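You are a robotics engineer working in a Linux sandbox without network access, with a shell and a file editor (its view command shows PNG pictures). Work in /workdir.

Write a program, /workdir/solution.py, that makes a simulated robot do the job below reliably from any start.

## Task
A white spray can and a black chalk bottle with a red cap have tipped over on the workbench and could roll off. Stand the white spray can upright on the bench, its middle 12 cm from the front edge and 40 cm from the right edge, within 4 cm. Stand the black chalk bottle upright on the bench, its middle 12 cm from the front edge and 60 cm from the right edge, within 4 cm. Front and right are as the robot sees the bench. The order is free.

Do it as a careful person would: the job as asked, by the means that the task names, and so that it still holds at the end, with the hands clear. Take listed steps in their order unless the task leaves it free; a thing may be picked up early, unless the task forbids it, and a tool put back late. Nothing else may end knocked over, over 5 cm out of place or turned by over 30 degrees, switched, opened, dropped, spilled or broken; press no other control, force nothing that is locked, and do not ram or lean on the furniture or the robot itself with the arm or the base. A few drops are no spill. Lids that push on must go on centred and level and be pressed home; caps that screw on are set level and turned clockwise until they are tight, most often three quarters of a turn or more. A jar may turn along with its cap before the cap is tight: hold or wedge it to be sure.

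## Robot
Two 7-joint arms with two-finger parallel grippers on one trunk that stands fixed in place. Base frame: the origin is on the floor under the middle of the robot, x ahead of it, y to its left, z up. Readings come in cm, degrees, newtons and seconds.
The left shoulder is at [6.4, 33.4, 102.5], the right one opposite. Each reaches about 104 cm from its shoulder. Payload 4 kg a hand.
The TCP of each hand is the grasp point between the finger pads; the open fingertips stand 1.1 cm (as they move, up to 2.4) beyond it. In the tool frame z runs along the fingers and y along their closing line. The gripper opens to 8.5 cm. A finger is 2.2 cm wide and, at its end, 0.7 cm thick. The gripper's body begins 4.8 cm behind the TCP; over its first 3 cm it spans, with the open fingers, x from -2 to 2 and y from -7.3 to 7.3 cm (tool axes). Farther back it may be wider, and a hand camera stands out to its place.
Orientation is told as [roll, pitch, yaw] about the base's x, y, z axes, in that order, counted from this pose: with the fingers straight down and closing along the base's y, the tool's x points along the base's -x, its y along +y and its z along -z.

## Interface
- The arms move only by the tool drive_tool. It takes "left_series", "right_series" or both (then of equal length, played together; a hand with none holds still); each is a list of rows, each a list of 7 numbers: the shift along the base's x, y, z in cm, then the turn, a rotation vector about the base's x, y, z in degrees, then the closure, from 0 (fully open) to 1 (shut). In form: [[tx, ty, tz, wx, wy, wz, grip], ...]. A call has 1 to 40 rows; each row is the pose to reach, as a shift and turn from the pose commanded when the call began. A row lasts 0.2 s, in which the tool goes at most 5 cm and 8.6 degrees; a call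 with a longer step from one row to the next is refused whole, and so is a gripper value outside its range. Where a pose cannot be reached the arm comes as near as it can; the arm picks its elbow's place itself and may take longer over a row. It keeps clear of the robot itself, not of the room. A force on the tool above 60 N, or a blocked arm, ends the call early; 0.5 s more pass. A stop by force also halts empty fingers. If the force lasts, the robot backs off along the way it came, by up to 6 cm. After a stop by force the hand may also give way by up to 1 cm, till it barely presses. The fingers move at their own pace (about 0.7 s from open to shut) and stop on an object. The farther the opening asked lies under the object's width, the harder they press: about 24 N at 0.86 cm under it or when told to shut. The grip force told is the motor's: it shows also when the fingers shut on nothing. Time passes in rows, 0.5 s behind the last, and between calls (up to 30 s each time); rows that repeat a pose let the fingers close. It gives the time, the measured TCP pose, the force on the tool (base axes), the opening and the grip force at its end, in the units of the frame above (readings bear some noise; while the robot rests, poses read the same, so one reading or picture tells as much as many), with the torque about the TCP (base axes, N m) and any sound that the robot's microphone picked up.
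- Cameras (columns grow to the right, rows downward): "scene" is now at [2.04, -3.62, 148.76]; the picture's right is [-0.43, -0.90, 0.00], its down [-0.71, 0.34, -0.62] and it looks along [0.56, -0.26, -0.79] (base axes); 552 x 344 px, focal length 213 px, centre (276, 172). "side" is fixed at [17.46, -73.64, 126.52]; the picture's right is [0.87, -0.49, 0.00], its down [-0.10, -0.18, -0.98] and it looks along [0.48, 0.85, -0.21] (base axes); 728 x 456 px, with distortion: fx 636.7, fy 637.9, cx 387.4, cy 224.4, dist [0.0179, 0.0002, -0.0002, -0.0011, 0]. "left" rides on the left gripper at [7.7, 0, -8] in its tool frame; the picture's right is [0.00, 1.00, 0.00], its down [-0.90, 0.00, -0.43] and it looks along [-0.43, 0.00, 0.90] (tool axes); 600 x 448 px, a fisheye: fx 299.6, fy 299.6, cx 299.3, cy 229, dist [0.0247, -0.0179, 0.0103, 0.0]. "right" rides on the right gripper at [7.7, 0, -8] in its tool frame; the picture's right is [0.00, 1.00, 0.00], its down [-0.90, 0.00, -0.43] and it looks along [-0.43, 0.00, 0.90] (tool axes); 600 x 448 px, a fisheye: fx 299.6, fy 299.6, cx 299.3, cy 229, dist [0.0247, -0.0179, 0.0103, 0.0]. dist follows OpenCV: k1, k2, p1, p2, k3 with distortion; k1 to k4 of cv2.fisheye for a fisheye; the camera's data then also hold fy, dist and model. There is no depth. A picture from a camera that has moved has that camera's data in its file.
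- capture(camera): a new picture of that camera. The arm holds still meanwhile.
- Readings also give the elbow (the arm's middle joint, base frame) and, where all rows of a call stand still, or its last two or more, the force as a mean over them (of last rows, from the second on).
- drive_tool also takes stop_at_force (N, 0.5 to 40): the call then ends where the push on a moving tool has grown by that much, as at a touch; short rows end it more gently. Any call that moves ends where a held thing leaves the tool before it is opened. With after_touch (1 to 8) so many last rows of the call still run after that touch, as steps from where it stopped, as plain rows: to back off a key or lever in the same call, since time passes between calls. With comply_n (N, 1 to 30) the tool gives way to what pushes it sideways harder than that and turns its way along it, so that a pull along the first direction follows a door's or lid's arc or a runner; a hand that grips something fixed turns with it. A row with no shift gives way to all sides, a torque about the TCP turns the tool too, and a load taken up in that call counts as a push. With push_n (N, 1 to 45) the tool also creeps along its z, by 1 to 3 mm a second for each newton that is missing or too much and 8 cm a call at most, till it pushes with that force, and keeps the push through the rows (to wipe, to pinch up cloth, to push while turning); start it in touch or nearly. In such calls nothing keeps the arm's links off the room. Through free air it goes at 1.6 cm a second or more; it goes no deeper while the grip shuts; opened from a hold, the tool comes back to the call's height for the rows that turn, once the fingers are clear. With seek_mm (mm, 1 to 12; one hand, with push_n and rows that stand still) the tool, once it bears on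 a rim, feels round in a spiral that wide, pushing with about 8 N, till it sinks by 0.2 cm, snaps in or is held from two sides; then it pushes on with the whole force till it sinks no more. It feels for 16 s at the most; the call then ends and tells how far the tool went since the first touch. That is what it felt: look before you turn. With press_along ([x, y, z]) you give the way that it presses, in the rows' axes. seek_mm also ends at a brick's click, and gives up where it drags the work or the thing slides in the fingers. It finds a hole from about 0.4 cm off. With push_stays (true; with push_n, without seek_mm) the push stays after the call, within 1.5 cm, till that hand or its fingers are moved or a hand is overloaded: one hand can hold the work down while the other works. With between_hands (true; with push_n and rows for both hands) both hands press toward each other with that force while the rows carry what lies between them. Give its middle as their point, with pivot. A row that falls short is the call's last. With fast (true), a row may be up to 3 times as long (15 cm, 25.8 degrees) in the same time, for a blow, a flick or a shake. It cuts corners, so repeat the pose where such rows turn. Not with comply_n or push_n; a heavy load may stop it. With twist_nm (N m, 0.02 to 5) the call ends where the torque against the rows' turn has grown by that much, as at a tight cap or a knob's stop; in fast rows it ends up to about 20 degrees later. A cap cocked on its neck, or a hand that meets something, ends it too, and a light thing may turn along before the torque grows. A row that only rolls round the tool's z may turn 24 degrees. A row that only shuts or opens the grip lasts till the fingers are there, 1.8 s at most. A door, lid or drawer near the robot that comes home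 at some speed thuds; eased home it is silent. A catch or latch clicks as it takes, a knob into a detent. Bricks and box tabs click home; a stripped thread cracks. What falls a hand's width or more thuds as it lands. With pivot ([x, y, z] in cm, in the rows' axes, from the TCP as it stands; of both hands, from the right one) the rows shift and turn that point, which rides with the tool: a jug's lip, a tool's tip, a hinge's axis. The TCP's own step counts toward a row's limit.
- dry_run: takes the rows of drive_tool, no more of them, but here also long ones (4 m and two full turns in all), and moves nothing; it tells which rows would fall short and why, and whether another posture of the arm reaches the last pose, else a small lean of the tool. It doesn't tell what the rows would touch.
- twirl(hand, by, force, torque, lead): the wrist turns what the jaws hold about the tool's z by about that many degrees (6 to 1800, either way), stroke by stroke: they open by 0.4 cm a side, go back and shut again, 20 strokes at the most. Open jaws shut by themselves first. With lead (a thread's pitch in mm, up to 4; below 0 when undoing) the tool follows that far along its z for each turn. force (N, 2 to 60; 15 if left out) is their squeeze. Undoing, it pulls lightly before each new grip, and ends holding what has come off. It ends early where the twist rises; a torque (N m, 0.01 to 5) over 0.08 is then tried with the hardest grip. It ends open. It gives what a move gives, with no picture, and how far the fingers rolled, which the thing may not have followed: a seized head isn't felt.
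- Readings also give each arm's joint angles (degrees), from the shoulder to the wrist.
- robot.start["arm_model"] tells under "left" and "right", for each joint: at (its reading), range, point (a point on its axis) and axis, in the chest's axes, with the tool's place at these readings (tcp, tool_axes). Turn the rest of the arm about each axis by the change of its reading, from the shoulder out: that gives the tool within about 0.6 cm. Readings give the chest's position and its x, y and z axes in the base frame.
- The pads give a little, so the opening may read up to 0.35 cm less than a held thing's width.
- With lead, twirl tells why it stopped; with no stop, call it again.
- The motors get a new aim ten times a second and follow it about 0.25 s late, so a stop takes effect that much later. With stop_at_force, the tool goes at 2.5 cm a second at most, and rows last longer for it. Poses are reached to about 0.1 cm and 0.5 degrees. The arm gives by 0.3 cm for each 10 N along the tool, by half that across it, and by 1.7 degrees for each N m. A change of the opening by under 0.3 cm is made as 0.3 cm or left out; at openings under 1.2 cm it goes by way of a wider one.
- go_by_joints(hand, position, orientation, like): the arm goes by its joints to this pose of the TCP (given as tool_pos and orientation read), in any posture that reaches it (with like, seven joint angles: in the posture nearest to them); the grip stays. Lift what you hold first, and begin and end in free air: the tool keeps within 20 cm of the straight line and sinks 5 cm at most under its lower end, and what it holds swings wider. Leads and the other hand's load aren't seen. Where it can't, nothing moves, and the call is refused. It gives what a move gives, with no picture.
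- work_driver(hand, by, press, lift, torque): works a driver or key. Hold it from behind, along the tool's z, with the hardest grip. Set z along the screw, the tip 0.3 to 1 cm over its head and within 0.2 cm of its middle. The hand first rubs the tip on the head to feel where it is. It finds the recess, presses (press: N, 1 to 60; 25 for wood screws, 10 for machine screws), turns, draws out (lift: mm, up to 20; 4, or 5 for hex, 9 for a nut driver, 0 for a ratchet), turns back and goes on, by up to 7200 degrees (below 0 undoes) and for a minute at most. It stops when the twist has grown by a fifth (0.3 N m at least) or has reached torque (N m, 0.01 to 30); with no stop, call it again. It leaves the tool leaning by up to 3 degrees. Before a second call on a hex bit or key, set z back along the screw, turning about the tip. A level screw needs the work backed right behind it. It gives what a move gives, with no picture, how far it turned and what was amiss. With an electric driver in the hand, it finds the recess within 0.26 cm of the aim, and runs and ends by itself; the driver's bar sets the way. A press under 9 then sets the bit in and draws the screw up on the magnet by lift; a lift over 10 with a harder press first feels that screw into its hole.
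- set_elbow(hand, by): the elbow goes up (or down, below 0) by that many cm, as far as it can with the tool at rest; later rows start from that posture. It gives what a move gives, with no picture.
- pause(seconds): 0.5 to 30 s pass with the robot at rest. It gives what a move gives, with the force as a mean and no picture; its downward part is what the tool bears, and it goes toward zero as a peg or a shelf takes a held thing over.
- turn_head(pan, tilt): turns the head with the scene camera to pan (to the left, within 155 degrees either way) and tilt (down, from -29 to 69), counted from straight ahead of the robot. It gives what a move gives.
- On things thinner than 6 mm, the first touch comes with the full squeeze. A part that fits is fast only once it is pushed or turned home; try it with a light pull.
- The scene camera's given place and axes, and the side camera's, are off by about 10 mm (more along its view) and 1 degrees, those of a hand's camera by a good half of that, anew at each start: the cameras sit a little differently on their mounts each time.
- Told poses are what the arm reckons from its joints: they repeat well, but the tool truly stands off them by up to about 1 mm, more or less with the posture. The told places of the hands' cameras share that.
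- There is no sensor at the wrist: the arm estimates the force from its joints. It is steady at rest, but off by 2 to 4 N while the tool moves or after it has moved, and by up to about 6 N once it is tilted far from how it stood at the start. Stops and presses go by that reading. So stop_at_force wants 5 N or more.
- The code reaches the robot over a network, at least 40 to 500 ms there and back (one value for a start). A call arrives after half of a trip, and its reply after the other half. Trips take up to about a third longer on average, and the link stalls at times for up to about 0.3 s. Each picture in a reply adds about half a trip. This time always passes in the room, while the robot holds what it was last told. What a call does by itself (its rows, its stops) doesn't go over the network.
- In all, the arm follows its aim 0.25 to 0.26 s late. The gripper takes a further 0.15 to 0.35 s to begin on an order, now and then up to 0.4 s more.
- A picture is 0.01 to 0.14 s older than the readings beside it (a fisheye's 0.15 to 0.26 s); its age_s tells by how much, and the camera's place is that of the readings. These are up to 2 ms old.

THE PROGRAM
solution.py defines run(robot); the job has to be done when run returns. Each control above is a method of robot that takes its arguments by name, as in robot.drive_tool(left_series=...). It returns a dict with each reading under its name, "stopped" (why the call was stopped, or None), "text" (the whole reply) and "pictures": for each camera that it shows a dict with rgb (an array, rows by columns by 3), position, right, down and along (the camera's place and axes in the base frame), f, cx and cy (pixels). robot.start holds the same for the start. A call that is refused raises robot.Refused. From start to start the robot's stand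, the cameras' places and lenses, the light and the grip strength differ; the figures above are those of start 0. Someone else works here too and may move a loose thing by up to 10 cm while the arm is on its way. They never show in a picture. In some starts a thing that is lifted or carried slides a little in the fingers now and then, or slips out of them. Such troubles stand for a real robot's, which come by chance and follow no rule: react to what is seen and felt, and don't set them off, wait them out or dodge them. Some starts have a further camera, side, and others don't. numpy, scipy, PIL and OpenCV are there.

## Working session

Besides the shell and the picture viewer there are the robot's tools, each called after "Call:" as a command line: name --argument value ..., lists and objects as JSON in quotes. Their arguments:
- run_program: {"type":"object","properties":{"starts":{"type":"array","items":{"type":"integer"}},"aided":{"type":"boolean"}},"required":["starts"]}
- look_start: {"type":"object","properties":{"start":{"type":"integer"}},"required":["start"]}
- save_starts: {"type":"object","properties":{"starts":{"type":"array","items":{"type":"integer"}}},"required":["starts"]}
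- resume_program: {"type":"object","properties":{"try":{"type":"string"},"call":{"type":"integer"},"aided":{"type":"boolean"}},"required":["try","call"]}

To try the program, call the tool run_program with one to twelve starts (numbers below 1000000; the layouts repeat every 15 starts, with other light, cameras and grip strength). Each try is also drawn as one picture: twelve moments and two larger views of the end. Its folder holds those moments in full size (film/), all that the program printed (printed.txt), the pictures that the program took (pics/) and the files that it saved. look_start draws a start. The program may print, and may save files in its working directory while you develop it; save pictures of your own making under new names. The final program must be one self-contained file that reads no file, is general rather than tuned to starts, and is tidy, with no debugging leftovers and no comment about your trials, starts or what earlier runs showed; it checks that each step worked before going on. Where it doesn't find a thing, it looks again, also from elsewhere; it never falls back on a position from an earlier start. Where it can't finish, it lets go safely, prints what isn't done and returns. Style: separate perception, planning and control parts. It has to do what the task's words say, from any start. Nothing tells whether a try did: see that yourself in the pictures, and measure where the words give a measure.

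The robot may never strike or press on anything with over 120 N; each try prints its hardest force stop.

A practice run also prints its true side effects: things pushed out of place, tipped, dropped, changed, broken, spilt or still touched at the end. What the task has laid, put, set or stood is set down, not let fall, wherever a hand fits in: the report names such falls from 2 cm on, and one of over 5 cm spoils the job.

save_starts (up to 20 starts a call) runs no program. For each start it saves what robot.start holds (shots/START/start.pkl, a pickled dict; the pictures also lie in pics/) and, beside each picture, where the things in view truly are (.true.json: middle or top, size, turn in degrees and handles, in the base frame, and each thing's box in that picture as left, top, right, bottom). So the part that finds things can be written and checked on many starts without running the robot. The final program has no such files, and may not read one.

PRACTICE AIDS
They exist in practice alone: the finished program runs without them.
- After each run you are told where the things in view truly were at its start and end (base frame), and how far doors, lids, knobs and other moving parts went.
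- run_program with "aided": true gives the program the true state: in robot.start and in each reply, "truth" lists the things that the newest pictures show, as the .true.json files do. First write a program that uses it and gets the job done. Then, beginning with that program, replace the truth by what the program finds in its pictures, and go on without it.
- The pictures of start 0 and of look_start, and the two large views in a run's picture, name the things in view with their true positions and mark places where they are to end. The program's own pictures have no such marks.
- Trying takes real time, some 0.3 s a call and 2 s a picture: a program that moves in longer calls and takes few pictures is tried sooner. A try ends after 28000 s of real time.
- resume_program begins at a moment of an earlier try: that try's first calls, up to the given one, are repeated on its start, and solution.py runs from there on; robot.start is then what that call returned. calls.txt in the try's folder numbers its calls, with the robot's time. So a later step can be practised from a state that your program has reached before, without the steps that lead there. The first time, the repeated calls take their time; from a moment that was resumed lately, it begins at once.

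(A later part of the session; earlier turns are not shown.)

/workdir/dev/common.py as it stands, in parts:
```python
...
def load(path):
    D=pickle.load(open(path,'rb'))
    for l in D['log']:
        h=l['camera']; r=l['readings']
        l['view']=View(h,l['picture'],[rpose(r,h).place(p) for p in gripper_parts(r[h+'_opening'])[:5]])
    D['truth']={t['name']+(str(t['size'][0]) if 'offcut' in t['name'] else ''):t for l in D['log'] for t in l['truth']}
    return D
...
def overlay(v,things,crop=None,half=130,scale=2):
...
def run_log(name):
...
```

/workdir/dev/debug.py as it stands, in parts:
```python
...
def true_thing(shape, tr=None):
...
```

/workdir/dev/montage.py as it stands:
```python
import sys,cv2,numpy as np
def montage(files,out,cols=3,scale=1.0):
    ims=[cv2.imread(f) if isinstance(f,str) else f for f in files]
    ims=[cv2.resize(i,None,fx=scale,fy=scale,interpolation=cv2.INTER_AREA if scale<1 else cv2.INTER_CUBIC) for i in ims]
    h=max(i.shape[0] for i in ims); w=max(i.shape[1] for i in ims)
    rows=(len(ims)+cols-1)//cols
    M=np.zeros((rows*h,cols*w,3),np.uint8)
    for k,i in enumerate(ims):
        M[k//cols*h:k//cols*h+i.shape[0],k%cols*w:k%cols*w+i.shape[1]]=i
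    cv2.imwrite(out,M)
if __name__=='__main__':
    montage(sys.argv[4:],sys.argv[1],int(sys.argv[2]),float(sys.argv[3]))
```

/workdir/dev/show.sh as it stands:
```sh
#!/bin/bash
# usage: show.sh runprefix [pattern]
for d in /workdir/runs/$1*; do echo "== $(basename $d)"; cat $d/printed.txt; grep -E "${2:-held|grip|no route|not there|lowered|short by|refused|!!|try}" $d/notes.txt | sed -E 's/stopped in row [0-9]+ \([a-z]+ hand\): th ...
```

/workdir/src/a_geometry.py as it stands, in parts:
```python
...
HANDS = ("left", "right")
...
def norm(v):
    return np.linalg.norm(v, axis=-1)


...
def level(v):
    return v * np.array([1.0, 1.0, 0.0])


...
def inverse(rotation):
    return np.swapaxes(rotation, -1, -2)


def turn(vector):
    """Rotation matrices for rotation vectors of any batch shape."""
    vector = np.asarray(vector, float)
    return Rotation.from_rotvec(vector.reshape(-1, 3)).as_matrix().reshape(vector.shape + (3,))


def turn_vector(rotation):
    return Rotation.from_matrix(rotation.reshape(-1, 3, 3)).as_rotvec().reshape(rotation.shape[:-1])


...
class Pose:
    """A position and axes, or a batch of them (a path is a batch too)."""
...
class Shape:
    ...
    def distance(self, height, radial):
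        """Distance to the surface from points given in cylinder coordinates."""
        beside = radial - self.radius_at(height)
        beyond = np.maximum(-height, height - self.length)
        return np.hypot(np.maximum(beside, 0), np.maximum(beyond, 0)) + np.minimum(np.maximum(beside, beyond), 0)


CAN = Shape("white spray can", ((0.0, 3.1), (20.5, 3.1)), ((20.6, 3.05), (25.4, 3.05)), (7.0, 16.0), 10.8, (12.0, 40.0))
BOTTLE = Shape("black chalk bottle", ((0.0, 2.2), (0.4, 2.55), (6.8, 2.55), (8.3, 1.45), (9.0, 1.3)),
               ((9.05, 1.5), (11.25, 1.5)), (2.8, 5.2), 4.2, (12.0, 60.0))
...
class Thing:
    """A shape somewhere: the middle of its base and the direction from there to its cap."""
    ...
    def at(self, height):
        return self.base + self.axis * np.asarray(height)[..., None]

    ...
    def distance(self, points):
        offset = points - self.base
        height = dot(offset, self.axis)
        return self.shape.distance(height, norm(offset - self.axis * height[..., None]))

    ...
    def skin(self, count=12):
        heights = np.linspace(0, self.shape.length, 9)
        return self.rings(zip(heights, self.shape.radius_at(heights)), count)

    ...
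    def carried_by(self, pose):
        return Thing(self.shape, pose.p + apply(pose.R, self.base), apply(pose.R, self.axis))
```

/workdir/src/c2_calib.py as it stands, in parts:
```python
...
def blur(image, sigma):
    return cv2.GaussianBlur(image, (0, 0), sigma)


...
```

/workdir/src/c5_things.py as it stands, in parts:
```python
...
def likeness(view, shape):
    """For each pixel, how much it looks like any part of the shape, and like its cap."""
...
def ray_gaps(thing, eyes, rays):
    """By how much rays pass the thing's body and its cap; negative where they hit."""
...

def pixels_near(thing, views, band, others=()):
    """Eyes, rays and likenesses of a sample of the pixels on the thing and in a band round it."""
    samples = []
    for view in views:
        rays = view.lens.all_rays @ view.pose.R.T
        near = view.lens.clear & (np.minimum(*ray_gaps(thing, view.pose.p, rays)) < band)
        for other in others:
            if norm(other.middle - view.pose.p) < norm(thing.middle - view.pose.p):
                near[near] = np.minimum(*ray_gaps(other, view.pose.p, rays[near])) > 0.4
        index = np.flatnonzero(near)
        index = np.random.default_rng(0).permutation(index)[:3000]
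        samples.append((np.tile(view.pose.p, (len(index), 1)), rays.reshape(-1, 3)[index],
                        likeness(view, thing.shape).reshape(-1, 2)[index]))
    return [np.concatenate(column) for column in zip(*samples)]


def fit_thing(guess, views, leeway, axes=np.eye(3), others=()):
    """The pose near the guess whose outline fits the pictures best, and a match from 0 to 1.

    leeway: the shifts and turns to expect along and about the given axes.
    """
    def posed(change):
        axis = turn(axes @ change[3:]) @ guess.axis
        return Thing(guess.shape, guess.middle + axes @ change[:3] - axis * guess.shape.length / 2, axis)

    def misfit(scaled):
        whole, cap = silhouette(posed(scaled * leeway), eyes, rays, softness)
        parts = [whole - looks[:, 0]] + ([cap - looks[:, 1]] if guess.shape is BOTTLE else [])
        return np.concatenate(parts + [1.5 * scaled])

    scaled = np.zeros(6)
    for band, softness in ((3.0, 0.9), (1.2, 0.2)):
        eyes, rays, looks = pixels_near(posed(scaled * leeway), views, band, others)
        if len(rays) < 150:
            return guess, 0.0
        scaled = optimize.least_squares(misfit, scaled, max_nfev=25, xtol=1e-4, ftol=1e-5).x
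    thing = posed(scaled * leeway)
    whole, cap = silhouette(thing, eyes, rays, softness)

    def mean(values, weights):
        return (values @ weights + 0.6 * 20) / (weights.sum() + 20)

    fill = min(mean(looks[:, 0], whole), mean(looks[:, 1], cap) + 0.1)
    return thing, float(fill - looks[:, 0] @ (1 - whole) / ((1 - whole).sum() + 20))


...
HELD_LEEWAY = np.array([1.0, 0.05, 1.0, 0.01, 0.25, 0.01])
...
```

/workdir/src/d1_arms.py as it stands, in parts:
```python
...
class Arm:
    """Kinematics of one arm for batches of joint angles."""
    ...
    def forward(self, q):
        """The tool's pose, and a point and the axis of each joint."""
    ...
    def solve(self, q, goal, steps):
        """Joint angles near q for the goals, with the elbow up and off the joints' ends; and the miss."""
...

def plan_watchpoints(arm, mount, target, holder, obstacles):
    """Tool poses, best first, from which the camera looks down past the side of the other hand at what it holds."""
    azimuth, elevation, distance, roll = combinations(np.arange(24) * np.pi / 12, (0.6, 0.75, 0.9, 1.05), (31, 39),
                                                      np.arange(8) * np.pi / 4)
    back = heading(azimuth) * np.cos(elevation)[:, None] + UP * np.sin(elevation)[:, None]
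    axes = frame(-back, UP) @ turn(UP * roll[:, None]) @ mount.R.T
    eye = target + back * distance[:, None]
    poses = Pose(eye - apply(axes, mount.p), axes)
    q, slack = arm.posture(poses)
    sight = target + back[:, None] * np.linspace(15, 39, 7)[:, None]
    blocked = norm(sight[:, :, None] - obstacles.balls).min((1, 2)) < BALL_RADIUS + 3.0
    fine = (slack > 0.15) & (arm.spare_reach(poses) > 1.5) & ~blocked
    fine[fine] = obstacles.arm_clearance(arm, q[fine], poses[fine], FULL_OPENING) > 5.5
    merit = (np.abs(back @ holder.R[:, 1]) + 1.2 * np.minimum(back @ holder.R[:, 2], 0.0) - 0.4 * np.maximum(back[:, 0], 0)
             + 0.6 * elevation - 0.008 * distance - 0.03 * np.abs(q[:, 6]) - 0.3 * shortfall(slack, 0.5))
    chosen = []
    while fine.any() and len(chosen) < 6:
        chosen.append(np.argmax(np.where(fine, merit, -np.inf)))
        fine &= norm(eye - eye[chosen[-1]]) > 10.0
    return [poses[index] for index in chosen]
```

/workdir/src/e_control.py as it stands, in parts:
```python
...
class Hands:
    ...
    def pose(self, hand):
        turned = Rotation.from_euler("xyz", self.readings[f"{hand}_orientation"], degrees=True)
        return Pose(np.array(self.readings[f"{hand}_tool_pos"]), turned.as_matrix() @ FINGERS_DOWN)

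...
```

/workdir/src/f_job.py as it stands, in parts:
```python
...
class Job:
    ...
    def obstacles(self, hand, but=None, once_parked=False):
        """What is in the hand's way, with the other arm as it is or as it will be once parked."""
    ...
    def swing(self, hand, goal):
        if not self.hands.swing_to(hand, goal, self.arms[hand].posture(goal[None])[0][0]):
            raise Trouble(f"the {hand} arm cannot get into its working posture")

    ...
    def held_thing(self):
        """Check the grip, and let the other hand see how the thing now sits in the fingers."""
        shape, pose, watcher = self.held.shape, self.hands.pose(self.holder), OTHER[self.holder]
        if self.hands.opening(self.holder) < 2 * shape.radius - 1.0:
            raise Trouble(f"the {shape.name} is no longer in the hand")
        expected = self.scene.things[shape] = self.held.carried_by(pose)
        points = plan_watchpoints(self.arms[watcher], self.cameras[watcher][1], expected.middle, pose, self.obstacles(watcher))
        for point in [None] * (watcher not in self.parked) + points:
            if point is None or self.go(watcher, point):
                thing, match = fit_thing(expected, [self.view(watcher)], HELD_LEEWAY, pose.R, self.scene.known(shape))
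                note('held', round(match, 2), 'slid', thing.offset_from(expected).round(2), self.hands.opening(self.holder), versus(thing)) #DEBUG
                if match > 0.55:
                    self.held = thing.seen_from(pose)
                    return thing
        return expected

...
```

```bash
cd /workdir; dev/show.sh 008_start[567] "held|no route|not there|lowered|short by|refused|!!|try" 175; grep -E "insp|try|scene|dry" runs/008_start8/notes.txt | cut -c1-170 | head -12
```

```text
== 008_start5
107s v14 try left c2.1 t30 phi-0 cam-1 s11.5 b0.3 o8.4 endz[0.86 0.13 -0.5] tgt[59. -25. 101.][0. 0. 1.] True
132s v17 held 0.55 slid 2.4 6.04 can [59.3 -24.9 106.] [-0.02 -0. 1.] err [-0.05 -0.07 2.35] 1.2deg inhand [0.3 0. 0.7] [-0.1 -30.2]
138s v17 lowered touch [-0.02 -0.05 3.32] [0.9, -1.9, -3.6]
138s v18 held 0.52 slid 2.12 6.04 can [59.2 -25. 105.1] [-0.02 0. 1.] err [-0.09 -0.08 4.37] 1.4deg inhand [0.3 -0. 0.7] [-0. -30.1]
140s v19 held 0.55 slid 1.16 6.04 can [59.3 -24.9 104.1] [-0.01 0. 1.] err [0. -0.05 3.4] 0.8deg inhand [0.3 -0. 0.7] [0. -30.2]
142s v20 held 0.42 slid 0.7 6.04 can [59.2 -25. 107.6] [-0.04 0. 1.] err [-0.13 -0.16 3.85] 2.2deg inhand [0.3 0. 0.7] [0. -30.3]
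145s v21 held 0.5 slid 1.77 6.04 can [59.3 -24.9 108.8] [-0.02 0. 1.] err [-0. -0.12 5.14] 1.1deg inhand [0.3 0. 0.7] [-0.1 -30.2]
150s v22 held 0.86 slid 3.28 6.04 can [59.4 -24.9 103.8] [0. 0. 1.] err [0.12 0.01 0.11] 0.1deg inhand [0.3 -0. 0.7] [0.1 -30.3]
156s v22 lowered touch [-0.01 0.02 1.1] [0.2, -1.2, -2.5]
156s v23 held 0.92 slid 0.23 6.04 can [59.5 -24.9 100.6] [-0.01 0. 1.] err [0.18 -0.1 -0.06] 0.3deg inhand [0.3 0. 0.7] [0.1 -30.1]
211s v32 try left c8.7 t-8 phi-21 cam-1 s2.8 b1.1 o7.3 endz[-0.03 -0.21 -0.98] tgt[60. -5. 91.][-0.9 -0.5 0.] True
259s v35 held 0.91 slid 0.39 4.96 bottle [60.4 -4.7 93.3] [-0.87 -0.5 -0.02] err [0.23 0.15 -0.21] 1.4deg inhand [-1.3 -0. 1.2] [1. 7.8]
264s v35 lowered touch [0.03 -0.04 0.98] [-0.4, 0.6, 0.0]
264s v36 held 0.89 slid 0.23 4.96 bottle [60.5 -4.7 90.3] [-0.87 -0.5 -0.01] err [0.2 0.12 -0.34] 1.4deg inhand [-1.2 -0. 1.2] [1.1 7.8]
291s v41 try left c1.8 t45 phi-0 cam-1 s4.6 b0.3 o7.3 endz[0.18 -0.68 -0.71] tgt[59. -5. 94.][0. 0. 1.] True
291s v41 dry 32, 33, 34, 35, 36, 37, 38, 39, 40 (row 30: joint 7 at its end (1 is at the shoulder); short by 0.0 cm and 9.0 degrees; another posture of the arm reaches the las
291s v41 try left c1.8 t53 phi-0 cam-1 s4.6 b0.7 o7.3 endz[-0.31 -0.53 -0.79] tgt[59. -5. 94.][0. 0. 1.] True
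328s v44 held 0.69 slid 0.49 4.96 bottle [59.3 -4.5 96.6] [-0.01 -0.02 1.] err [0.14 0.28 -0.09] 1.5deg inhand [-0.3 -0. 0.7] [0.2 -52.5]
333s v44 lowered touch [0.03 -0.03 0.93] [-0.7, 0.9, 1.0]
333s v45 held 0.69 slid 0.1 4.96 bottle [59.4 -4.6 93.6] [-0.02 -0.03 1.] err [0.16 0.2 -0.04] 2.0deg inhand [-0.4 -0. 0.6] [0.2 -52.4]
== 008_start6
94s v14 try right c1.5 t23 phi7 cam1 s11.5 b0.3 o8.4 endz[-0.03 0.92 -0.38] tgt[54. -30. 101.][0. 0. 1.] True
129s v17 held 0.39 slid 2.64 6.16 can [54.1 -29.7 106.4] [0. 0.01 1.] err [-0.03 0.05 2.51] 0.5deg inhand [-0.4 -0. 0.6] [0.2 -22.5]
132s v18 held 0.88 slid 0.17 6.16 can [54.2 -29.8 103.9] [-0.01 0. 1.] err [0.06 -0.14 -0.03] 0.8deg inhand [-0.4 -0. 0.6] [0.2 -22.5]
137s v18 lowered touch [0.04 0.05 0.95] [-0.9, -1.3, -1.5]
137s v19 held 0.85 slid 0.12 6.16 can [54.2 -29.8 100.7] [-0.02 0. 1.] err [0.02 -0.18 0.02] 1.1deg inhand [-0.3 0. 0.7] [0.2 -22.5]
212s v28 try left c7.0 t-7 phi-21 cam1 s3.4 b1.1 o7.3 endz[-0.03 -0.21 -0.98] tgt[55. -10. 91.][-0.9 -0.5 0.] True
235s v31 held 0.89 slid 0.44 4.93 bottle [55.4 -9.7 93.6] [-0.87 -0.49 -0.05] err [0.14 0.15 0.07] 2.8deg inhand [0.5 0. 1.2] [-0.2 7.4]
240s v31 lowered touch [-0.04 -0.02 1.38] [1.4, -0.1, 0.9]
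240s v32 held 0.85 slid 0.44 4.93 bottle [55.4 -9.8 90.4] [-0.88 -0.48 -0.02] err [0.23 0.08 -0.18] 1.7deg inhand [0.6 0.1 1.2] [-0.2 7.4]
283s v37 try left c1.7 t38 phi-0 cam1 s4.6 b0.3 o7.3 endz[-0.42 -0.68 -0.61] tgt[54. -10. 94.][0. 0. 1.] True
311s v40 held 0.83 slid 0.47 4.93 bottle [54.4 -9.6 96.8] [-0.02 -0.02 1.] err [0.18 0.26 0.13] 1.3deg inhand [-0.1 -0. 0.4] [1. -37.3]
316s v40 lowered touch [-0.01 0.02 1.17] [-0.5, -1.9, 1.0]
316s v41 held 0.84 slid 0.24 4.93 bottle [54.4 -9.6 93.6] [-0.03 -0.02 1.] err [0.28 0.27 -0.08] 1.6deg inhand [-0. 0. 0.5] [1. -37.2]
== 008_start7
Trying again: the black chalk bottle cannot be set down properly.
114s v14 try left c2.1 t22 phi7 cam1 s11.5 b0.3 o8.4 endz[0.91 0.14 -0.38] tgt[59. -20. 101.][0. 0. 1.] True
142s v17 held 0.54 slid 2.2 6.16 can [59.2 -19.9 105.9] [-0.01 0.01 1.] err [0.04 -0.06 2.09] 0.4deg inhand [-0.4 0. 0.5] [-0.8 -22.5]
145s v18 held 0.89 slid 0.11 6.16 can [59.2 -19.9 103.7] [0. -0. 1.] err [0.02 -0.02 -0.05] 1.1deg inhand [-0.4 0. 0.5] [-0.8 -22.5]
151s v18 lowered touch [-0.05 -0.06 0.95] [-1.3, -2.1, 0.0]
151s v19 held 0.92 slid 0.04 6.16 can [59.2 -19.9 100.6] [0. -0. 1.] err [-0.04 -0.02 -0.08] 0.2deg inhand [-0.4 -0. 0.6] [0.2 -22.5]
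201s v26 no route left [72.81 4.18 106.82]
204s v27 try left c8.6 t-7 phi-21 cam-1 s3.4 b1.1 o7.3 endz[-0.03 -0.21 -0.98] tgt[60. 0. 91.][-0.9 -0.5 0.] True
252s v29 !! None ['left hand out of reach, approached as far as the arm can: row 15 (row 15: joint 1 at its end (1 is at the shoulder); short by 1.8 cm and 5.0 degrees)']
257s v30 held 0.88 slid 0.43 4.96 bottle [69.7 7.2 95.1] [-0.48 -0.88 -0.08] err [0.03 0.15 0.2] 2.7deg inhand [-0.4 -0. 1.3] [-0. 5.]
268s v30 !! None ['left hand out of reach, approached as far as the arm can: row 6 (row 6: joint 1 at its end (1 is at the shoulder); short by 0.5 cm and 0.0 degrees)']
274s v30 no route left [67.64 9.63 108.13]
289s v34 try left c4.1 t38 phi7 cam1 s2.8 b1.1 o7.3 endz[0.23 -0.76 -0.61] tgt[59. 0. 94.][0. 0. 1.] True
329s v37 held 0.63 slid 0.52 5.04 bottle [59.3 0.3 96.2] [-0. -0.03 1.] err [0.07 0.23 -0.42] 0.5deg inhand [1.7 0.1 0.1] [1. -35.9]
334s v37 lowered touch [-0.03 -0.11 0.63] [-2.8, -1.1, 0.9]
334s v38 held 0.65 slid 0.18 5.04 bottle [59.3 0.2 93.2] [-0.02 -0.01 1.] err [0.08 0.09 -0.45] 1.2deg inhand [1.7 -0. -0.] [1.1 -35.6]
49s v9 scene [ 46.93 -64.82  87.83] can [77.   0.1 90.9] [-0.63  0.78  0.  ] err [ 0.24  0.13 -0.17] 0.1deg bottle [85.5 13.2 90.4] [ 0.33 -0.94 -0.  ] err [ 0.16 -0.01 -
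88s v14 inspected can [76.8  0.1 90.9] [-0.63  0.78 -0.  ] err [ 0.08  0.09 -0.17] 0.2deg
101s v14 try left c2.1 t30 phi-0 cam-1 s11.5 b0.3 o8.4 endz[ 0.86  0.13 -0.5 ] tgt[ 59. -25. 101.][0. 0. 1.] True
101s v14 dry every row is in reach
131s v18 dry every row is in reach
164s v24 inspected can [ 59.  -24.9 100.5] [-0. -0.  1.] err [ 0.06 -0.02 -0.17] 0.0deg
184s v28 inspected bottle [85.4 13.1 90.4] [ 0.34 -0.94  0.  ] err [ 0.06 -0.15 -0.12] 1.4deg
184s v28 try left c9.2 t-8 phi-21 cam1 s2.8 b1.1 o7.3 endz[-0.03 -0.21 -0.98] tgt[60. -5. 90.][-0.9 -0.5  0. ] False
184s v28 try left c9.2 t-8 phi-21 cam-1 s2.8 b1.1 o7.3 endz[-0.03 -0.21 -0.98] tgt[60. -5. 90.][-0.9 -0.5  0. ] False
184s v28 try left c9.3 t-8 phi-21 cam-1 s3.4 b1.1 o7.3 endz[-0.03 -0.21 -0.98] tgt[60. -5. 90.][-0.9 -0.5  0. ] False
184s v28 try left c13.8 t-8 phi-21 cam1 s2.8 b1.1 o7.3 endz[ 0.13  0.17 -0.98] tgt[60. -5. 90.][ 1. -0.  0.] False
184s v28 try left c13.8 t-8 phi-21 cam1 s2.8 b1.1 o7.3 endz[ 0.13 -0.   -0.99] tgt[60. -5. 90.][ 1. -0.  0.] False
```

```bash
cd /workdir/dev; cat > t_held.py <<'EOF'
from common import *
ims=[]; Ds={}
for a in sys.argv[1:]:
    n,i=a.split(':'); i=int(i); D=Ds.get(n) or run_log(n); Ds[n]=D
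    v=D['V'][i]; l=D['log'][i]; sh=CAN if l['held'][0]==CAN.name else BOTTLE
    g=Thing(sh,*l['held'][1:]).carried_by(v.tool); t=true_thing(sh,v.truth)
    ims+=[overlay(v,[t] if t else [g],scale=1),(np.dstack([likeness(v,sh)[...,0]*v.lens.clear]*2+[likeness(v,sh)[...,1]])*255).astype('uint8')]
montage(ims,'m1.png',4,0.7)
EOF
python t_held.py 008_start5:17 008_start5:21 008_start5:22 008_start6:17 008_start5:44 008_start7:37
```

```text
(no output)
```

View /workdir/dev/m1.png

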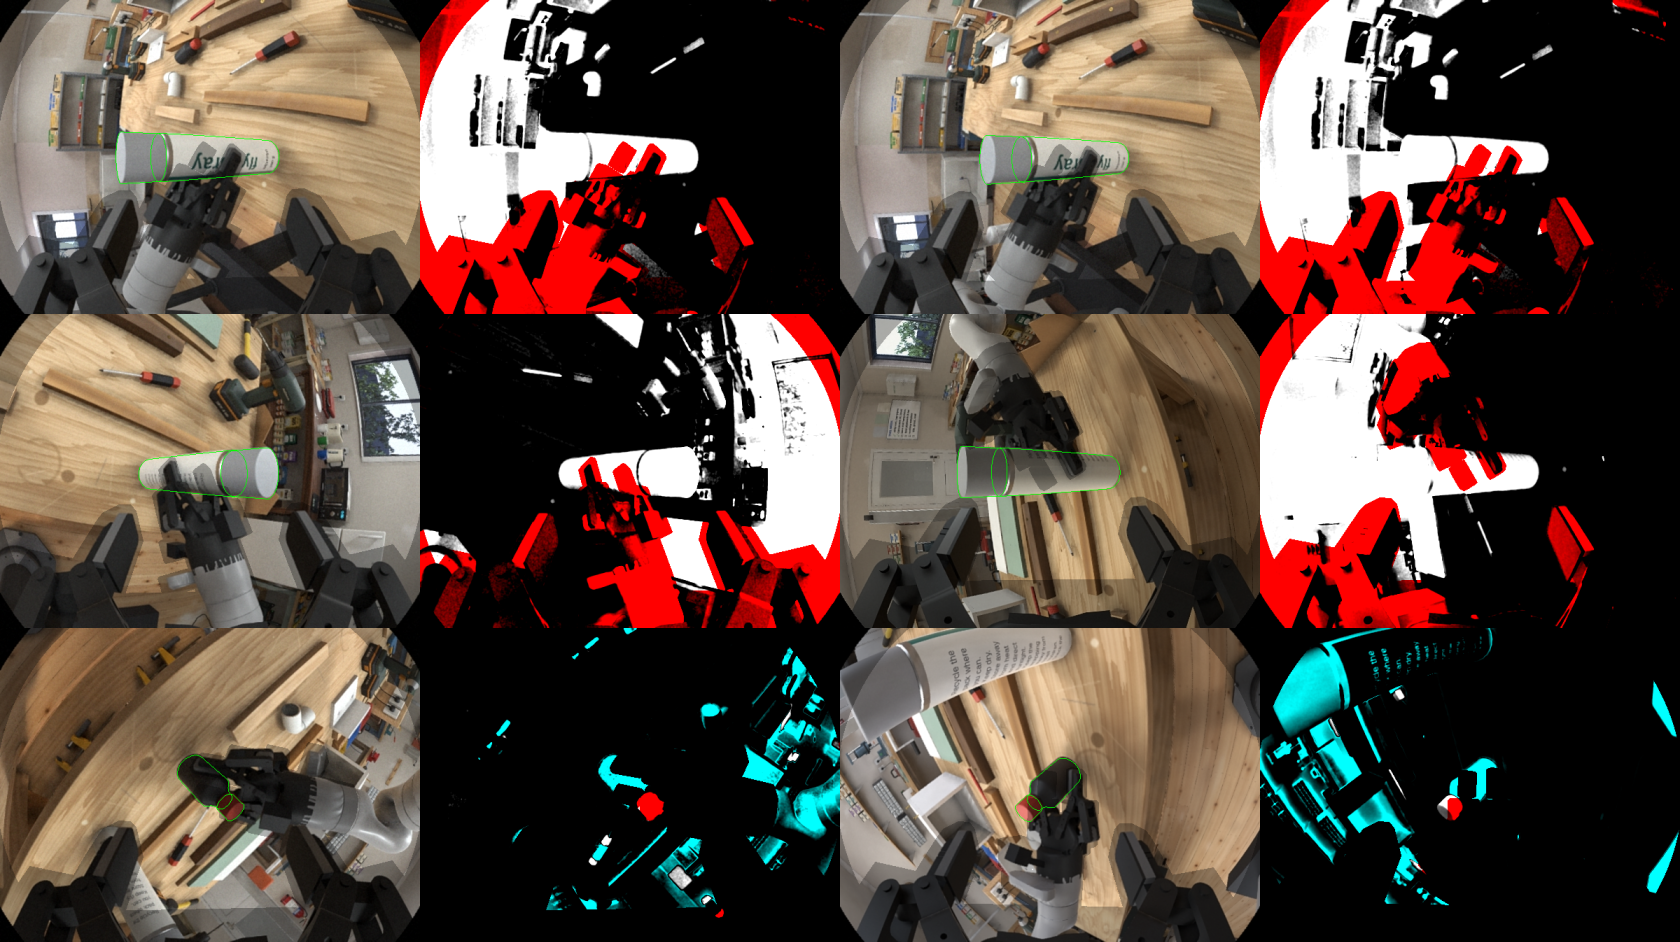

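```bash
cd /workdir; python - <<'EOF'
s=open('src/c5_things.py').read()
i=s.index('def pixels_near'); j=s.index('def fit_thing')
s=s[:i]+'''def pixels_near(thing, views, band, others=()):
    """A sample of the pixels on the thing and in a band round it: eyes, rays, likenesses and those of the backdrop."""
    samples = []
    for view in views:
        rays, looks = view.lens.all_rays @ view.pose.R.T, likeness(view, thing.shape)
        gaps, clear = np.minimum(*ray_gaps(thing, view.pose.p, rays)), view.lens.clear.copy()
        for other in others:
            if norm(other.middle - view.pose.p) < norm(thing.middle - view.pose.p):
                near = clear & (gaps < 2 * band)
                clear[near] = np.minimum(*ray_gaps(other, view.pose.p, rays[near])) > 0.4
        ring = np.float32(clear & (gaps > 0.7 * band) & (gaps < 2 * band))
        reach = 0.7 * band * view.lens.focal[0] / norm(thing.middle - view.pose.p)
        backdrop = blur(np.float32(looks[..., 0]) * ring, reach) / (blur(ring, reach) + 1e-3)
        index = np.random.default_rng(0).permutation(np.flatnonzero(clear & (gaps < band)))[:3000]
        samples.append((np.tile(view.pose.p, (len(index), 1)), rays.reshape(-1, 3)[index],
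                        looks.reshape(-1, 2)[index], backdrop.ravel()[index]))
    return [np.concatenate(column) for column in zip(*samples)]


'''+s[j:]
s=s.replace("parts = [whole - looks[:, 0]]","parts = [whole + (1 - whole) * backdrop - looks[:, 0]]").replace("eyes, rays, looks = pixels_near","eyes, rays, looks, backdrop = pixels_near")
open('src/c5_things.py','w').write(s)
s=open('src/d1_arms.py').read()
s=s.replace("def plan_watchpoints(arm, mount, target, holder, obstacles):","def plan_watchpoints(arm, mount, thing, holder, obstacles):")
s=s.replace("    eye = target + back * distance[:, None]\n","    eye = thing.middle + back * distance[:, None]\n").replace("sight = target + back","sight = thing.middle + back")
s=s.replace("    merit = (np.abs(back","    top = thing.skin()[:, 2].max()\n    backdrop = (top - obstacles.relief.top) * norm(level(eye - thing.middle)) / (eye[:, 2] - top)\n    merit = (np.abs(back")
s=s.replace("+ 0.6 * elevation - 0.008 * distance","- 0.012 * backdrop - 0.008 * distance")
open('src/d1_arms.py','w').write(s)
s=open('src/f_job.py').read()
s=s.replace("expected.middle, pose, self.obs","expected, pose, self.obs")
open('src/f_job.py','w').write(s)
EOF
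cd dev; cat > t_held2.py <<'EOF'
from common import *
rng=np.random.default_rng(1)
for n in sys.argv[1:]:
    D=run_log(n)
    for i,l in enumerate(D['log']):
        if l['holder'] and l['holder']!=l['camera']:
            v=D['V'][i]; sh=CAN if l['held'][0]==CAN.name else BOTTLE; t=true_thing(sh,v.truth)
            if t is None: continue
            out=[]
            for dx,dz,an in ((0,0,0),(1.5,0.3,.2),(-1.5,-.3,-.2),(2.5,0,-.3)):
                R=v.tool.R; ax=turn(R[:,1]*an)@t.axis; g=Thing(sh,t.at(sh.balance)+R@[dx,0,dz]-ax*sh.balance,ax)
                f,m=fit_thing(g,[v],HELD_LEEWAY,R); out.append(f"{m:.2f} {(f.base-t.base)[2]:5.2f} {np.degrees(norm(swing(f.axis,t.axis))):4.1f}")
            print(n,i,sh.name[-6:],' | '.join(out))
EOF
python t_held2.py 008_start5 008_start6 008_start7 008_start8
```

```text
008_start5 17 ay can 0.69  0.27  0.2 | 0.67  0.11  0.4 | 0.67  0.47  0.1 | 0.67  0.12  0.4
008_start5 18 ay can 0.83  0.02  0.4 | 0.84  0.05  0.4 | 0.79  0.07  0.4 | 0.84  0.04  0.5
008_start5 19 ay can 0.78  0.13  0.4 | 0.77  0.05  0.4 | 0.60  0.32  0.1 | 0.78  0.13  0.4
008_start5 20 ay can 0.64  0.07  0.4 | 0.66 -0.02  0.4 | 0.58  0.25  0.1 | 0.67  0.01  0.4
008_start5 21 ay can 0.83  0.02  0.4 | 0.82 -0.00  0.4 | 0.76  0.01  0.4 | 0.85 -0.02  0.4
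008_start5 22 ay can 0.87  0.01  0.1 | 0.88  0.03  0.1 | 0.86  0.09  0.0 | 0.89  0.02  0.0
008_start5 23 ay can 0.92  0.01  0.4 | 0.92 -0.00  0.4 | 0.92  0.01  0.4 | 0.91  0.00  0.3
008_start5 35 bottle 0.91 -0.16  0.4 | 0.91 -0.13  0.6 | 0.91 -0.17  0.2 | 0.91 -0.16  0.3
008_start5 36 bottle 0.89 -0.30  0.7 | 0.89 -0.30  0.7 | 0.88 -0.30  0.7 | 0.89 -0.32  0.8
008_start5 44 bottle 0.69 -0.12  1.4 | 0.69 -0.13  1.4 | 0.69 -0.08  1.4 | 0.66 -0.19  0.7
008_start5 45 bottle 0.69  0.01  2.0 | 0.69 -0.01  2.0 | 0.69  0.03  1.9 | 0.64 -0.05  0.5
008_start6 17 ay can 0.57  0.45  0.1 | 0.51  0.47  0.1 | 0.62  0.34  0.3 | 0.50  0.58  0.1
008_start6 18 ay can 0.88 -0.04  0.8 | 0.90 -0.03  0.8 | 0.90 -0.04  0.8 | 0.89 -0.04  0.7
008_start6 19 ay can 0.87 -0.09  0.8 | 0.85 -0.08  0.9 | 0.86 -0.09  0.9 | 0.83 -0.06  0.9
008_start6 31 bottle 0.89  0.38  2.8 | 0.89  0.36  2.7 | 0.89  0.39  2.9 | 0.89  0.40  2.9
008_start6 32 bottle 0.85 -0.15  0.8 | 0.85 -0.15  0.7 | 0.85 -0.13  0.9 | 0.85 -0.00  1.4
008_start6 40 bottle 0.83  0.14  1.4 | 0.83  0.14  1.4 | 0.83  0.14  1.5 | 0.83  0.15  1.5
008_start6 41 bottle 0.84 -0.00  1.8 | 0.84  0.00  1.8 | 0.84 -0.02  1.9 | 0.83  0.01  1.9
008_start7 17 ay can 0.70  0.18  0.3 | 0.59  0.54  0.1 | 0.74  0.21  0.4 | 0.63  0.54  0.0
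008_start7 18 ay can 0.89 -0.10  0.6 | 0.90 -0.11  0.6 | 0.90 -0.10  0.6 | 0.89 -0.09  0.7
008_start7 19 ay can 0.92 -0.10  0.2 | 0.91 -0.10  0.2 | 0.92 -0.11  0.2 | 0.92 -0.09  0.1
008_start7 30 bottle 0.88  0.41  2.3 | 0.87  0.45  2.6 | 0.88  0.43  2.5 | 0.87  0.40  2.3
008_start7 37 bottle 0.64 -0.35  0.8 | 0.64 -0.35  0.7 | 0.63 -0.34  0.7 | 0.64 -0.35  0.7
008_start7 38 bottle 0.64 -0.39  1.1 | 0.64 -0.39  1.1 | 0.65 -0.40  1.1 | 0.65 -0.38  1.1
008_start8 17 ay can 0.66  0.11  0.5 | 0.69  0.15  0.3 | 0.64  0.42  0.1 | 0.75  0.10  0.5
008_start8 18 ay can 0.87  0.12  0.2 | 0.87  0.02  0.3 | 0.87  0.27  0.4 | 0.89  0.01  0.3
008_start8 19 ay can 0.92 -0.04  0.1 | 0.91 -0.07  0.1 | 0.92 -0.06  0.1 | 0.91 -0.06  0.1
008_start8 20 ay can 0.92 -0.09  0.3 | 0.91 -0.09  0.3 | 0.91 -0.08  0.3 | 0.92 -0.09  0.2
```

```bash
cd /workdir/dev; cat > t_null.py <<'EOF'
from common import *
DR=[]
for p in sorted(glob.glob('/workdir/runs/008*/log.pkl')):
    D=pickle.load(open(p,'rb')); arms={h:Arm(D['start'],h) for h in HANDS}
    DR+=[(arms[d['hand']],d) for d in D['drives'] if not d['stopped'] and 'out of reach' not in d['text'] and np.abs(d['rows'][:,:6]).max()>1]
print(len(DR))
def pinv_follow(arm,d,W=np.ones(7),bias=None):
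    q=d['q0'][None].copy()
    for r in d['rows']:
        goal=Pose((d['p']+r[:3])[None],(turn(np.radians(r[3:6]))@d['R'])[None])
        for it in range(3):
            tool,pts,h=arm.forward(q); miss=np.concatenate([(goal.p-tool.p)/30,turn_vector(goal.R@inverse(tool.R))],-1)[0]
            J=np.concatenate([np.cross(h,tool.p[:,None]-pts)/30,h],-1)[0].T
            b=np.zeros(7) if bias is None or it else bias(q[0])
            q=q+b+(W[:,None]*J.T)@np.linalg.solve((J*W)@J.T+1e-5*np.eye(6),miss-J@b)
    n=np.linalg.svd(J)[2][-1]
    return q[0],n
if __name__=='__main__':
  for arm,d in DR[:75]:
    q,n=pinv_follow(arm,d); n=n*np.sign(n[0]); e=np.degrees((d['q1']-q)@n)
    print(d['hand'][0],len(d['rows']),np.degrees(d['q0']).round().astype(int),np.degrees(d['q1']).round().astype(int),f'{e:.1f}',n.round(1))
EOF
python t_null.py | sed -E 's/ +/ /g'
```

```text
243
l 7 [ 5 -12 0 86 0 77 1] [ 15 9 -15 67 3 84 -53] 1.2 [ 0.6 -0. 0.8 0. -0.2 -0. 0.1]
l 12 [ 15 9 -15 67 3 84 -53] [ -2 12 -17 68 5 69 32] 0.5 [ 0.6 -0.1 0.8 0. -0.3 -0. 0.2]
l 15 [ -2 12 -17 68 5 69 32] [-15 13 4 61 -2 86 -32] 0.7 [ 0.5 -0. 0.8 0. -0.2 0. 0.2]
l 10 [-15 13 4 61 -2 86 -32] [-18 -17 6 97 4 66 26] -2.4 [ 0.8 -0. 0.4 0. 0.3 0. -0.3]
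r 7 [ 4 -12 0 87 0 77 0] [ 14 9 -16 66 4 85 -54] 1.7 [ 0.6 -0.1 0.8 0. -0.2 -0. 0.1]
r 12 [ 14 9 -16 66 4 85 -54] [ -2 12 -18 68 6 69 30] 0.4 [ 0.6 -0.1 0.8 0. -0.3 -0. 0.2]
r 15 [ -2 12 -18 68 6 69 30] [-16 13 3 62 -1 85 -34] 0.9 [ 0.5 -0. 0.8 0. -0.2 0. 0.2]
r 10 [-16 13 3 62 -1 85 -34] [-18 -17 6 97 5 66 23] -0.8 [ 0.8 -0. 0.5 0. 0.3 0. -0.3]
r 17 [-18 -17 6 97 5 66 23] [ 18 43 -23 42 19 75 -7] 4.0 [ 0.2 -0.1 0.7 0. -0.6 -0.1 0.2]
r 6 [ 18 43 -23 42 19 75 -7] [ 3 16 -27 94 17 35 -14] -2.1 [ 0.5 -0.1 0.7 0. -0.4 -0.1 0.3]
r 7 [ 3 16 -27 94 17 35 -14] [ 24 35 -29 58 20 68 -11] 1.5 [ 0.3 -0.1 0.7 0. -0.5 -0.1 0.3]
r 10 [ 24 35 -29 58 20 68 -11] [ 2 38 -23 50 17 71 -8] -1.0 [ 0.3 -0.1 0.7 0. -0.6 -0.1 0.3]
r 5 [ 2 38 -23 50 17 71 -8] [ 8 34 -25 59 17 68 -10] 0.7 [ 0.3 -0.1 0.7 0. -0.5 -0.1 0.3]
r 15 [ 8 34 -25 59 17 68 -10] [-24 -17 2 96 2 66 27] 0.5 [ 0.8 -0. 0.5 0. 0.3 0. -0.3]
l 18 [-19 -17 6 96 4 67 25] [ 9 48 -21 52 1 56 32] 1.8 [ 0.2 -0.1 0.7 0. -0.6 -0. 0.3]
l 14 [ 8 48 -21 52 1 56 32] [ 12 58 -20 46 2 51 31] 0.2 [ 0.2 -0.1 0.6 0. -0.7 -0. 0.3]
l 35 [ 12 58 -20 47 2 50 31] [67 60 2 39 60 73 89] 0.2 [ 0.2 -0. 0.7 0. -0.6 -0.2 0.1]
r 12 [-24 -17 2 96 2 66 26] [-32 41 10 55 -61 108 35] -3.2 [ 0.3 0. 0.8 0. -0.4 0.3 0.1]
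l 4 [68 62 2 42 60 70 85] [67 60 2 39 59 72 89] 0.2 [ 0.2 -0. 0.7 0. -0.6 -0.2 0.1]
r 4 [-32 41 9 56 -61 108 36] [-33 40 9 50 -62 110 29] -0.5 [ 0.3 0. 0.8 0. -0.5 0.2 0.1]
r 18 [-33 40 9 50 -62 110 29] [ 51 22 -3 70 53 94 -28] 10.6 [ 0.5 -0.1 0.8 0. -0.3 -0.2 0.1]
l 7 [68 61 3 43 60 70 85] [75 56 2 45 59 78 84] 0.2 [ 0.2 -0. 0.7 0. -0.6 -0.2 0.1]
r 16 [ 51 22 -3 70 53 94 -28] [ 53 -30 36 97 41 82 -13] 0.8 [ 0.7 -0.2 0.1 0. 0.4 0.4 -0.4]
l 23 [75 56 2 45 59 78 84] [ 51 -29 32 100 40 78 -9] -1.9 [ 0.7 -0.2 0.1 0. 0.4 0.3 -0.4]
l 2 [ 51 -29 32 100 40 78 -9] [ 50 -29 36 97 39 80 -10] 0.8 [ 0.7 -0.2 0.1 0. 0.4 0.3 -0.4]
r 11 [ 53 -30 36 97 41 82 -13] [158 -36 108 45 41 108 32] -4.0 [ 0.1 0.2 0.7 -0. -0.5 -0.2 0.3]
r 6 [158 -36 108 45 41 108 32] [ 74 -31 37 106 35 66 18] 11.7 [ 0.6 -0.2 0.2 0. 0.5 0.2 -0.5]
r 11 [ 74 -31 37 106 35 66 18] [74 -2 76 85 2 72 -1] -1.6 [ 0.8 -0.1 0.6 0. 0.2 0. -0.2]
r 8 [74 -2 76 85 2 72 -1] [ 71 17 64 67 -18 97 16] -0.9 [ 0.4 0.2 0.8 0. -0.3 0.1 0.3]
r 12 [ 71 17 64 67 -18 97 16] [ 65 -35 36 97 49 89 -21] -6.6 [ 0.6 -0.3 -0.1 -0. 0.4 0.5 -0.4]
l 16 [ 50 -29 36 97 39 80 -10] [ 25 50 44 36 -37 79 12] -12.4 [ 0.2 0.1 0.7 0. -0.6 0.2 0.2]
l 6 [ 25 50 44 36 -37 79 12] [ 26 38 47 62 -35 69 20] 0.5 [ 0.3 0.2 0.7 0. -0.5 0.2 0.3]
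l 7 [ 26 38 47 62 -35 69 20] [ 47 24 44 91 -34 37 28] -0.9 [ 0.4 0.1 0.6 0. -0.5 0.2 0.4]
l 6 [ 47 24 44 91 -34 37 28] [ 37 50 40 34 -35 79 11] -0.3 [ 0.2 0.1 0.7 0. -0.6 0.1 0.2]
l 8 [ 37 50 40 34 -35 79 11] [ 40 25 46 90 -37 38 30] 2.3 [ 0.4 0.1 0.6 0. -0.5 0.2 0.4]
l 18 [ 40 25 46 90 -37 38 30] [ 30 59 64 35 -53 80 -106] -3.0 [ 0.1 0.2 0.7 0. -0.6 0.2 0.1]
l 14 [ 30 59 64 36 -53 80 -106] [ 28 67 62 34 -56 72 -106] 0.4 [ 0.1 0.1 0.7 0. -0.7 0.2 0.1]
l 22 [ 28 67 62 34 -56 72 -106] [ 42 57 48 45 -51 89 -40] 0.5 [ 0.2 0.1 0.7 0. -0.6 0.2 0.2]
r 20 [ 65 -35 36 97 49 89 -21] [ 86 3 71 106 -14 41 -90] 0.6 [ 0.6 0.1 0.7 0. -0.2 0. 0.2]
l 7 [ 44 58 49 48 -52 86 -38] [ 38 54 48 36 -50 98 -43] -2.2 [ 0.2 0.1 0.7 0. -0.6 0.2 0.1]
r 20 [ 86 3 71 106 -13 41 -90] [ 64 -34 37 97 48 88 -20] -9.0 [ 0.6 -0.3 -0.1 -0. 0.4 0.5 -0.4]
l 11 [ 38 54 48 36 -50 98 -43] [ 50 44 49 44 -35 93 16] 2.6 [ 0.2 0.1 0.7 0. -0.6 0.1 0.2]
l 5 [ 50 44 49 44 -35 93 16] [ 71 19 57 93 -25 56 22] -0.6 [ 0.4 0.2 0.7 0. -0.4 0.1 0.3]
l 6 [ 71 19 57 93 -25 56 22] [ 91 11 55 100 -15 52 15] -0.0 [ 0.5 0.1 0.7 0. -0.3 0.1 0.3]
l 9 [ 91 11 55 100 -15 52 15] [ 40 41 54 52 -36 91 19] -1.1 [ 0.2 0.2 0.7 0. -0.5 0.2 0.2]
l 12 [ 40 41 54 52 -36 91 19] [ 50 45 38 38 -29 95 63] -1.9 [ 0.2 0.1 0.8 0. -0.6 0.1 0.2]
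l 20 [ 50 45 38 38 -29 95 63] [ 94 72 87 69 -27 65 -64] 2.9 [ 0. 0.3 0.6 0. -0.6 0.2 0.4]
l 14 [ 94 72 87 69 -27 65 -64] [ 86 76 82 71 -30 55 -62] -1.3 [ 0.1 0.3 0.5 0. -0.7 0.2 0.4]
l 24 [ 86 76 82 72 -30 54 -62] [ 31 60 43 44 -70 102 -65] -1.0 [ 0.2 0.1 0.7 0. -0.6 0.3 0.1]
r 21 [ 64 -34 37 97 48 88 -20] [129 -26 64 116 60 53 54] 0.6 [ 0.5 -0.4 0. -0. 0.4 0.5 -0.4]
l 7 [ 32 62 44 46 -71 100 -62] [ 22 62 42 29 -72 111 -71] -2.0 [ 0.1 0.1 0.7 0. -0.6 0.2 0.1]
r 21 [129 -26 64 116 60 52 54] [ 64 -34 36 97 48 88 -20] 0.4 [ 0.6 -0.3 -0. -0. 0.4 0.4 -0.4]
l 16 [ 22 62 42 29 -72 111 -71] [ 50 44 54 40 -38 99 15] 1.4 [ 0.2 0.1 0.8 0. -0.6 0.2 0.2]
l 5 [ 50 44 54 40 -38 99 15] [ 78 18 65 90 -25 61 22] -0.2 [ 0.4 0.2 0.7 0. -0.4 0.1 0.4]
l 6 [ 78 18 65 90 -25 61 22] [101 9 64 96 -13 58 13] -0.3 [ 0.5 0.1 0.7 0. -0.3 0.1 0.3]
l 10 [101 9 64 96 -13 58 13] [ 41 41 59 47 -39 98 19] -0.4 [ 0.2 0.2 0.7 0. -0.5 0.2 0.2]
l 14 [ 41 41 59 47 -39 98 19] [107 21 160 97 -22 71 54] -12.2 [ 0.8 -0.1 0.4 -0. 0.4 -0.1 -0.4]
r 11 [ 64 -34 36 97 48 88 -20] [157 -38 102 44 46 110 31] -0.6 [ 0.1 0.2 0.7 -0. -0.6 -0.2 0.2]
r 6 [157 -38 102 44 46 110 31] [ 86 -36 38 106 44 72 9] 13.9 [ 0.6 -0.3 0.1 0. 0.5 0.3 -0.5]
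r 11 [ 86 -36 38 106 44 72 9] [ 95 -14 80 85 20 75 -17] -2.2 [ 0.4 -0.4 -0.2 -0. 0.6 0.2 -0.5]
r 8 [ 95 -14 80 85 20 75 -17] [160 -23 102 67 27 99 -20] -2.3 [ 0.2 0.3 0.7 -0. -0.4 -0.2 0.4]
r 12 [160 -23 102 67 27 99 -20] [ 72 -38 36 97 53 95 -26] 2.8 [ 0.6 -0.3 -0.1 -0. 0.4 0.5 -0.4]
l 7 [ 3 -12 0 87 -1 77 2] [ 13 9 -16 67 3 85 -53] 1.5 [ 0.6 -0.1 0.8 0. -0.2 -0. 0.1]
l 12 [ 13 9 -16 67 3 85 -53] [ -3 12 -19 68 5 69 32] 0.7 [ 0.5 -0.1 0.8 0. -0.3 -0. 0.2]
l 15 [ -3 12 -19 68 5 69 32] [-16 13 3 61 -1 86 -33] 1.0 [ 0.5 -0. 0.8 0. -0.2 0. 0.2]
l 10 [-16 13 3 61 -1 86 -33] [-17 -17 7 97 5 66 24] 1.6 [ 0.8 -0. 0.5 0. 0.3 0. -0.3]
r 7 [ 1 -12 -2 86 -1 77 2] [ 12 9 -18 67 4 84 -53] 1.6 [ 0.6 -0.1 0.8 0. -0.2 -0. 0.1]
r 12 [ 12 9 -18 67 4 84 -53] [ -4 12 -21 68 6 70 31] 0.8 [ 0.5 -0.1 0.8 0. -0.3 -0. 0.2]
r 15 [ -4 12 -21 68 6 70 31] [-16 13 1 62 0 85 -34] 1.0 [ 0.5 -0. 0.8 0. -0.2 0. 0.2]
r 10 [-16 13 1 62 0 85 -34] [-18 -17 6 96 3 67 26] 1.3 [ 0.8 -0. 0.5 0. 0.3 0. -0.3]
r 16 [-18 -17 6 96 3 67 26] [ 21 48 -22 25 18 101 -4] 3.8 [ 0.1 -0.1 0.8 0. -0.6 -0.1 0.2]
r 6 [ 21 48 -22 25 18 101 -4] [ -7 8 -31 104 9 33 -7] -3.5 [ 0.6 -0.1 0.7 0. -0.3 -0. 0.2]
r 7 [ -7 8 -31 104 9 33 -7] [ 15 25 -34 75 18 62 -12] 1.6 [ 0.4 -0.1 0.7 0. -0.4 -0.1 0.3]
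r 12 [ 15 25 -34 75 18 62 -12] [ 15 45 -16 29 13 98 -54] -1.4 [ 0.2 -0.1 0.8 0. -0.6 -0. 0.2]
r 17 [ 15 45 -16 29 13 98 -54] [ -4 29 -42 70 22 65 38] -0.7 [ 0.3 -0.2 0.7 0. -0.5 -0.1 0.3]
```

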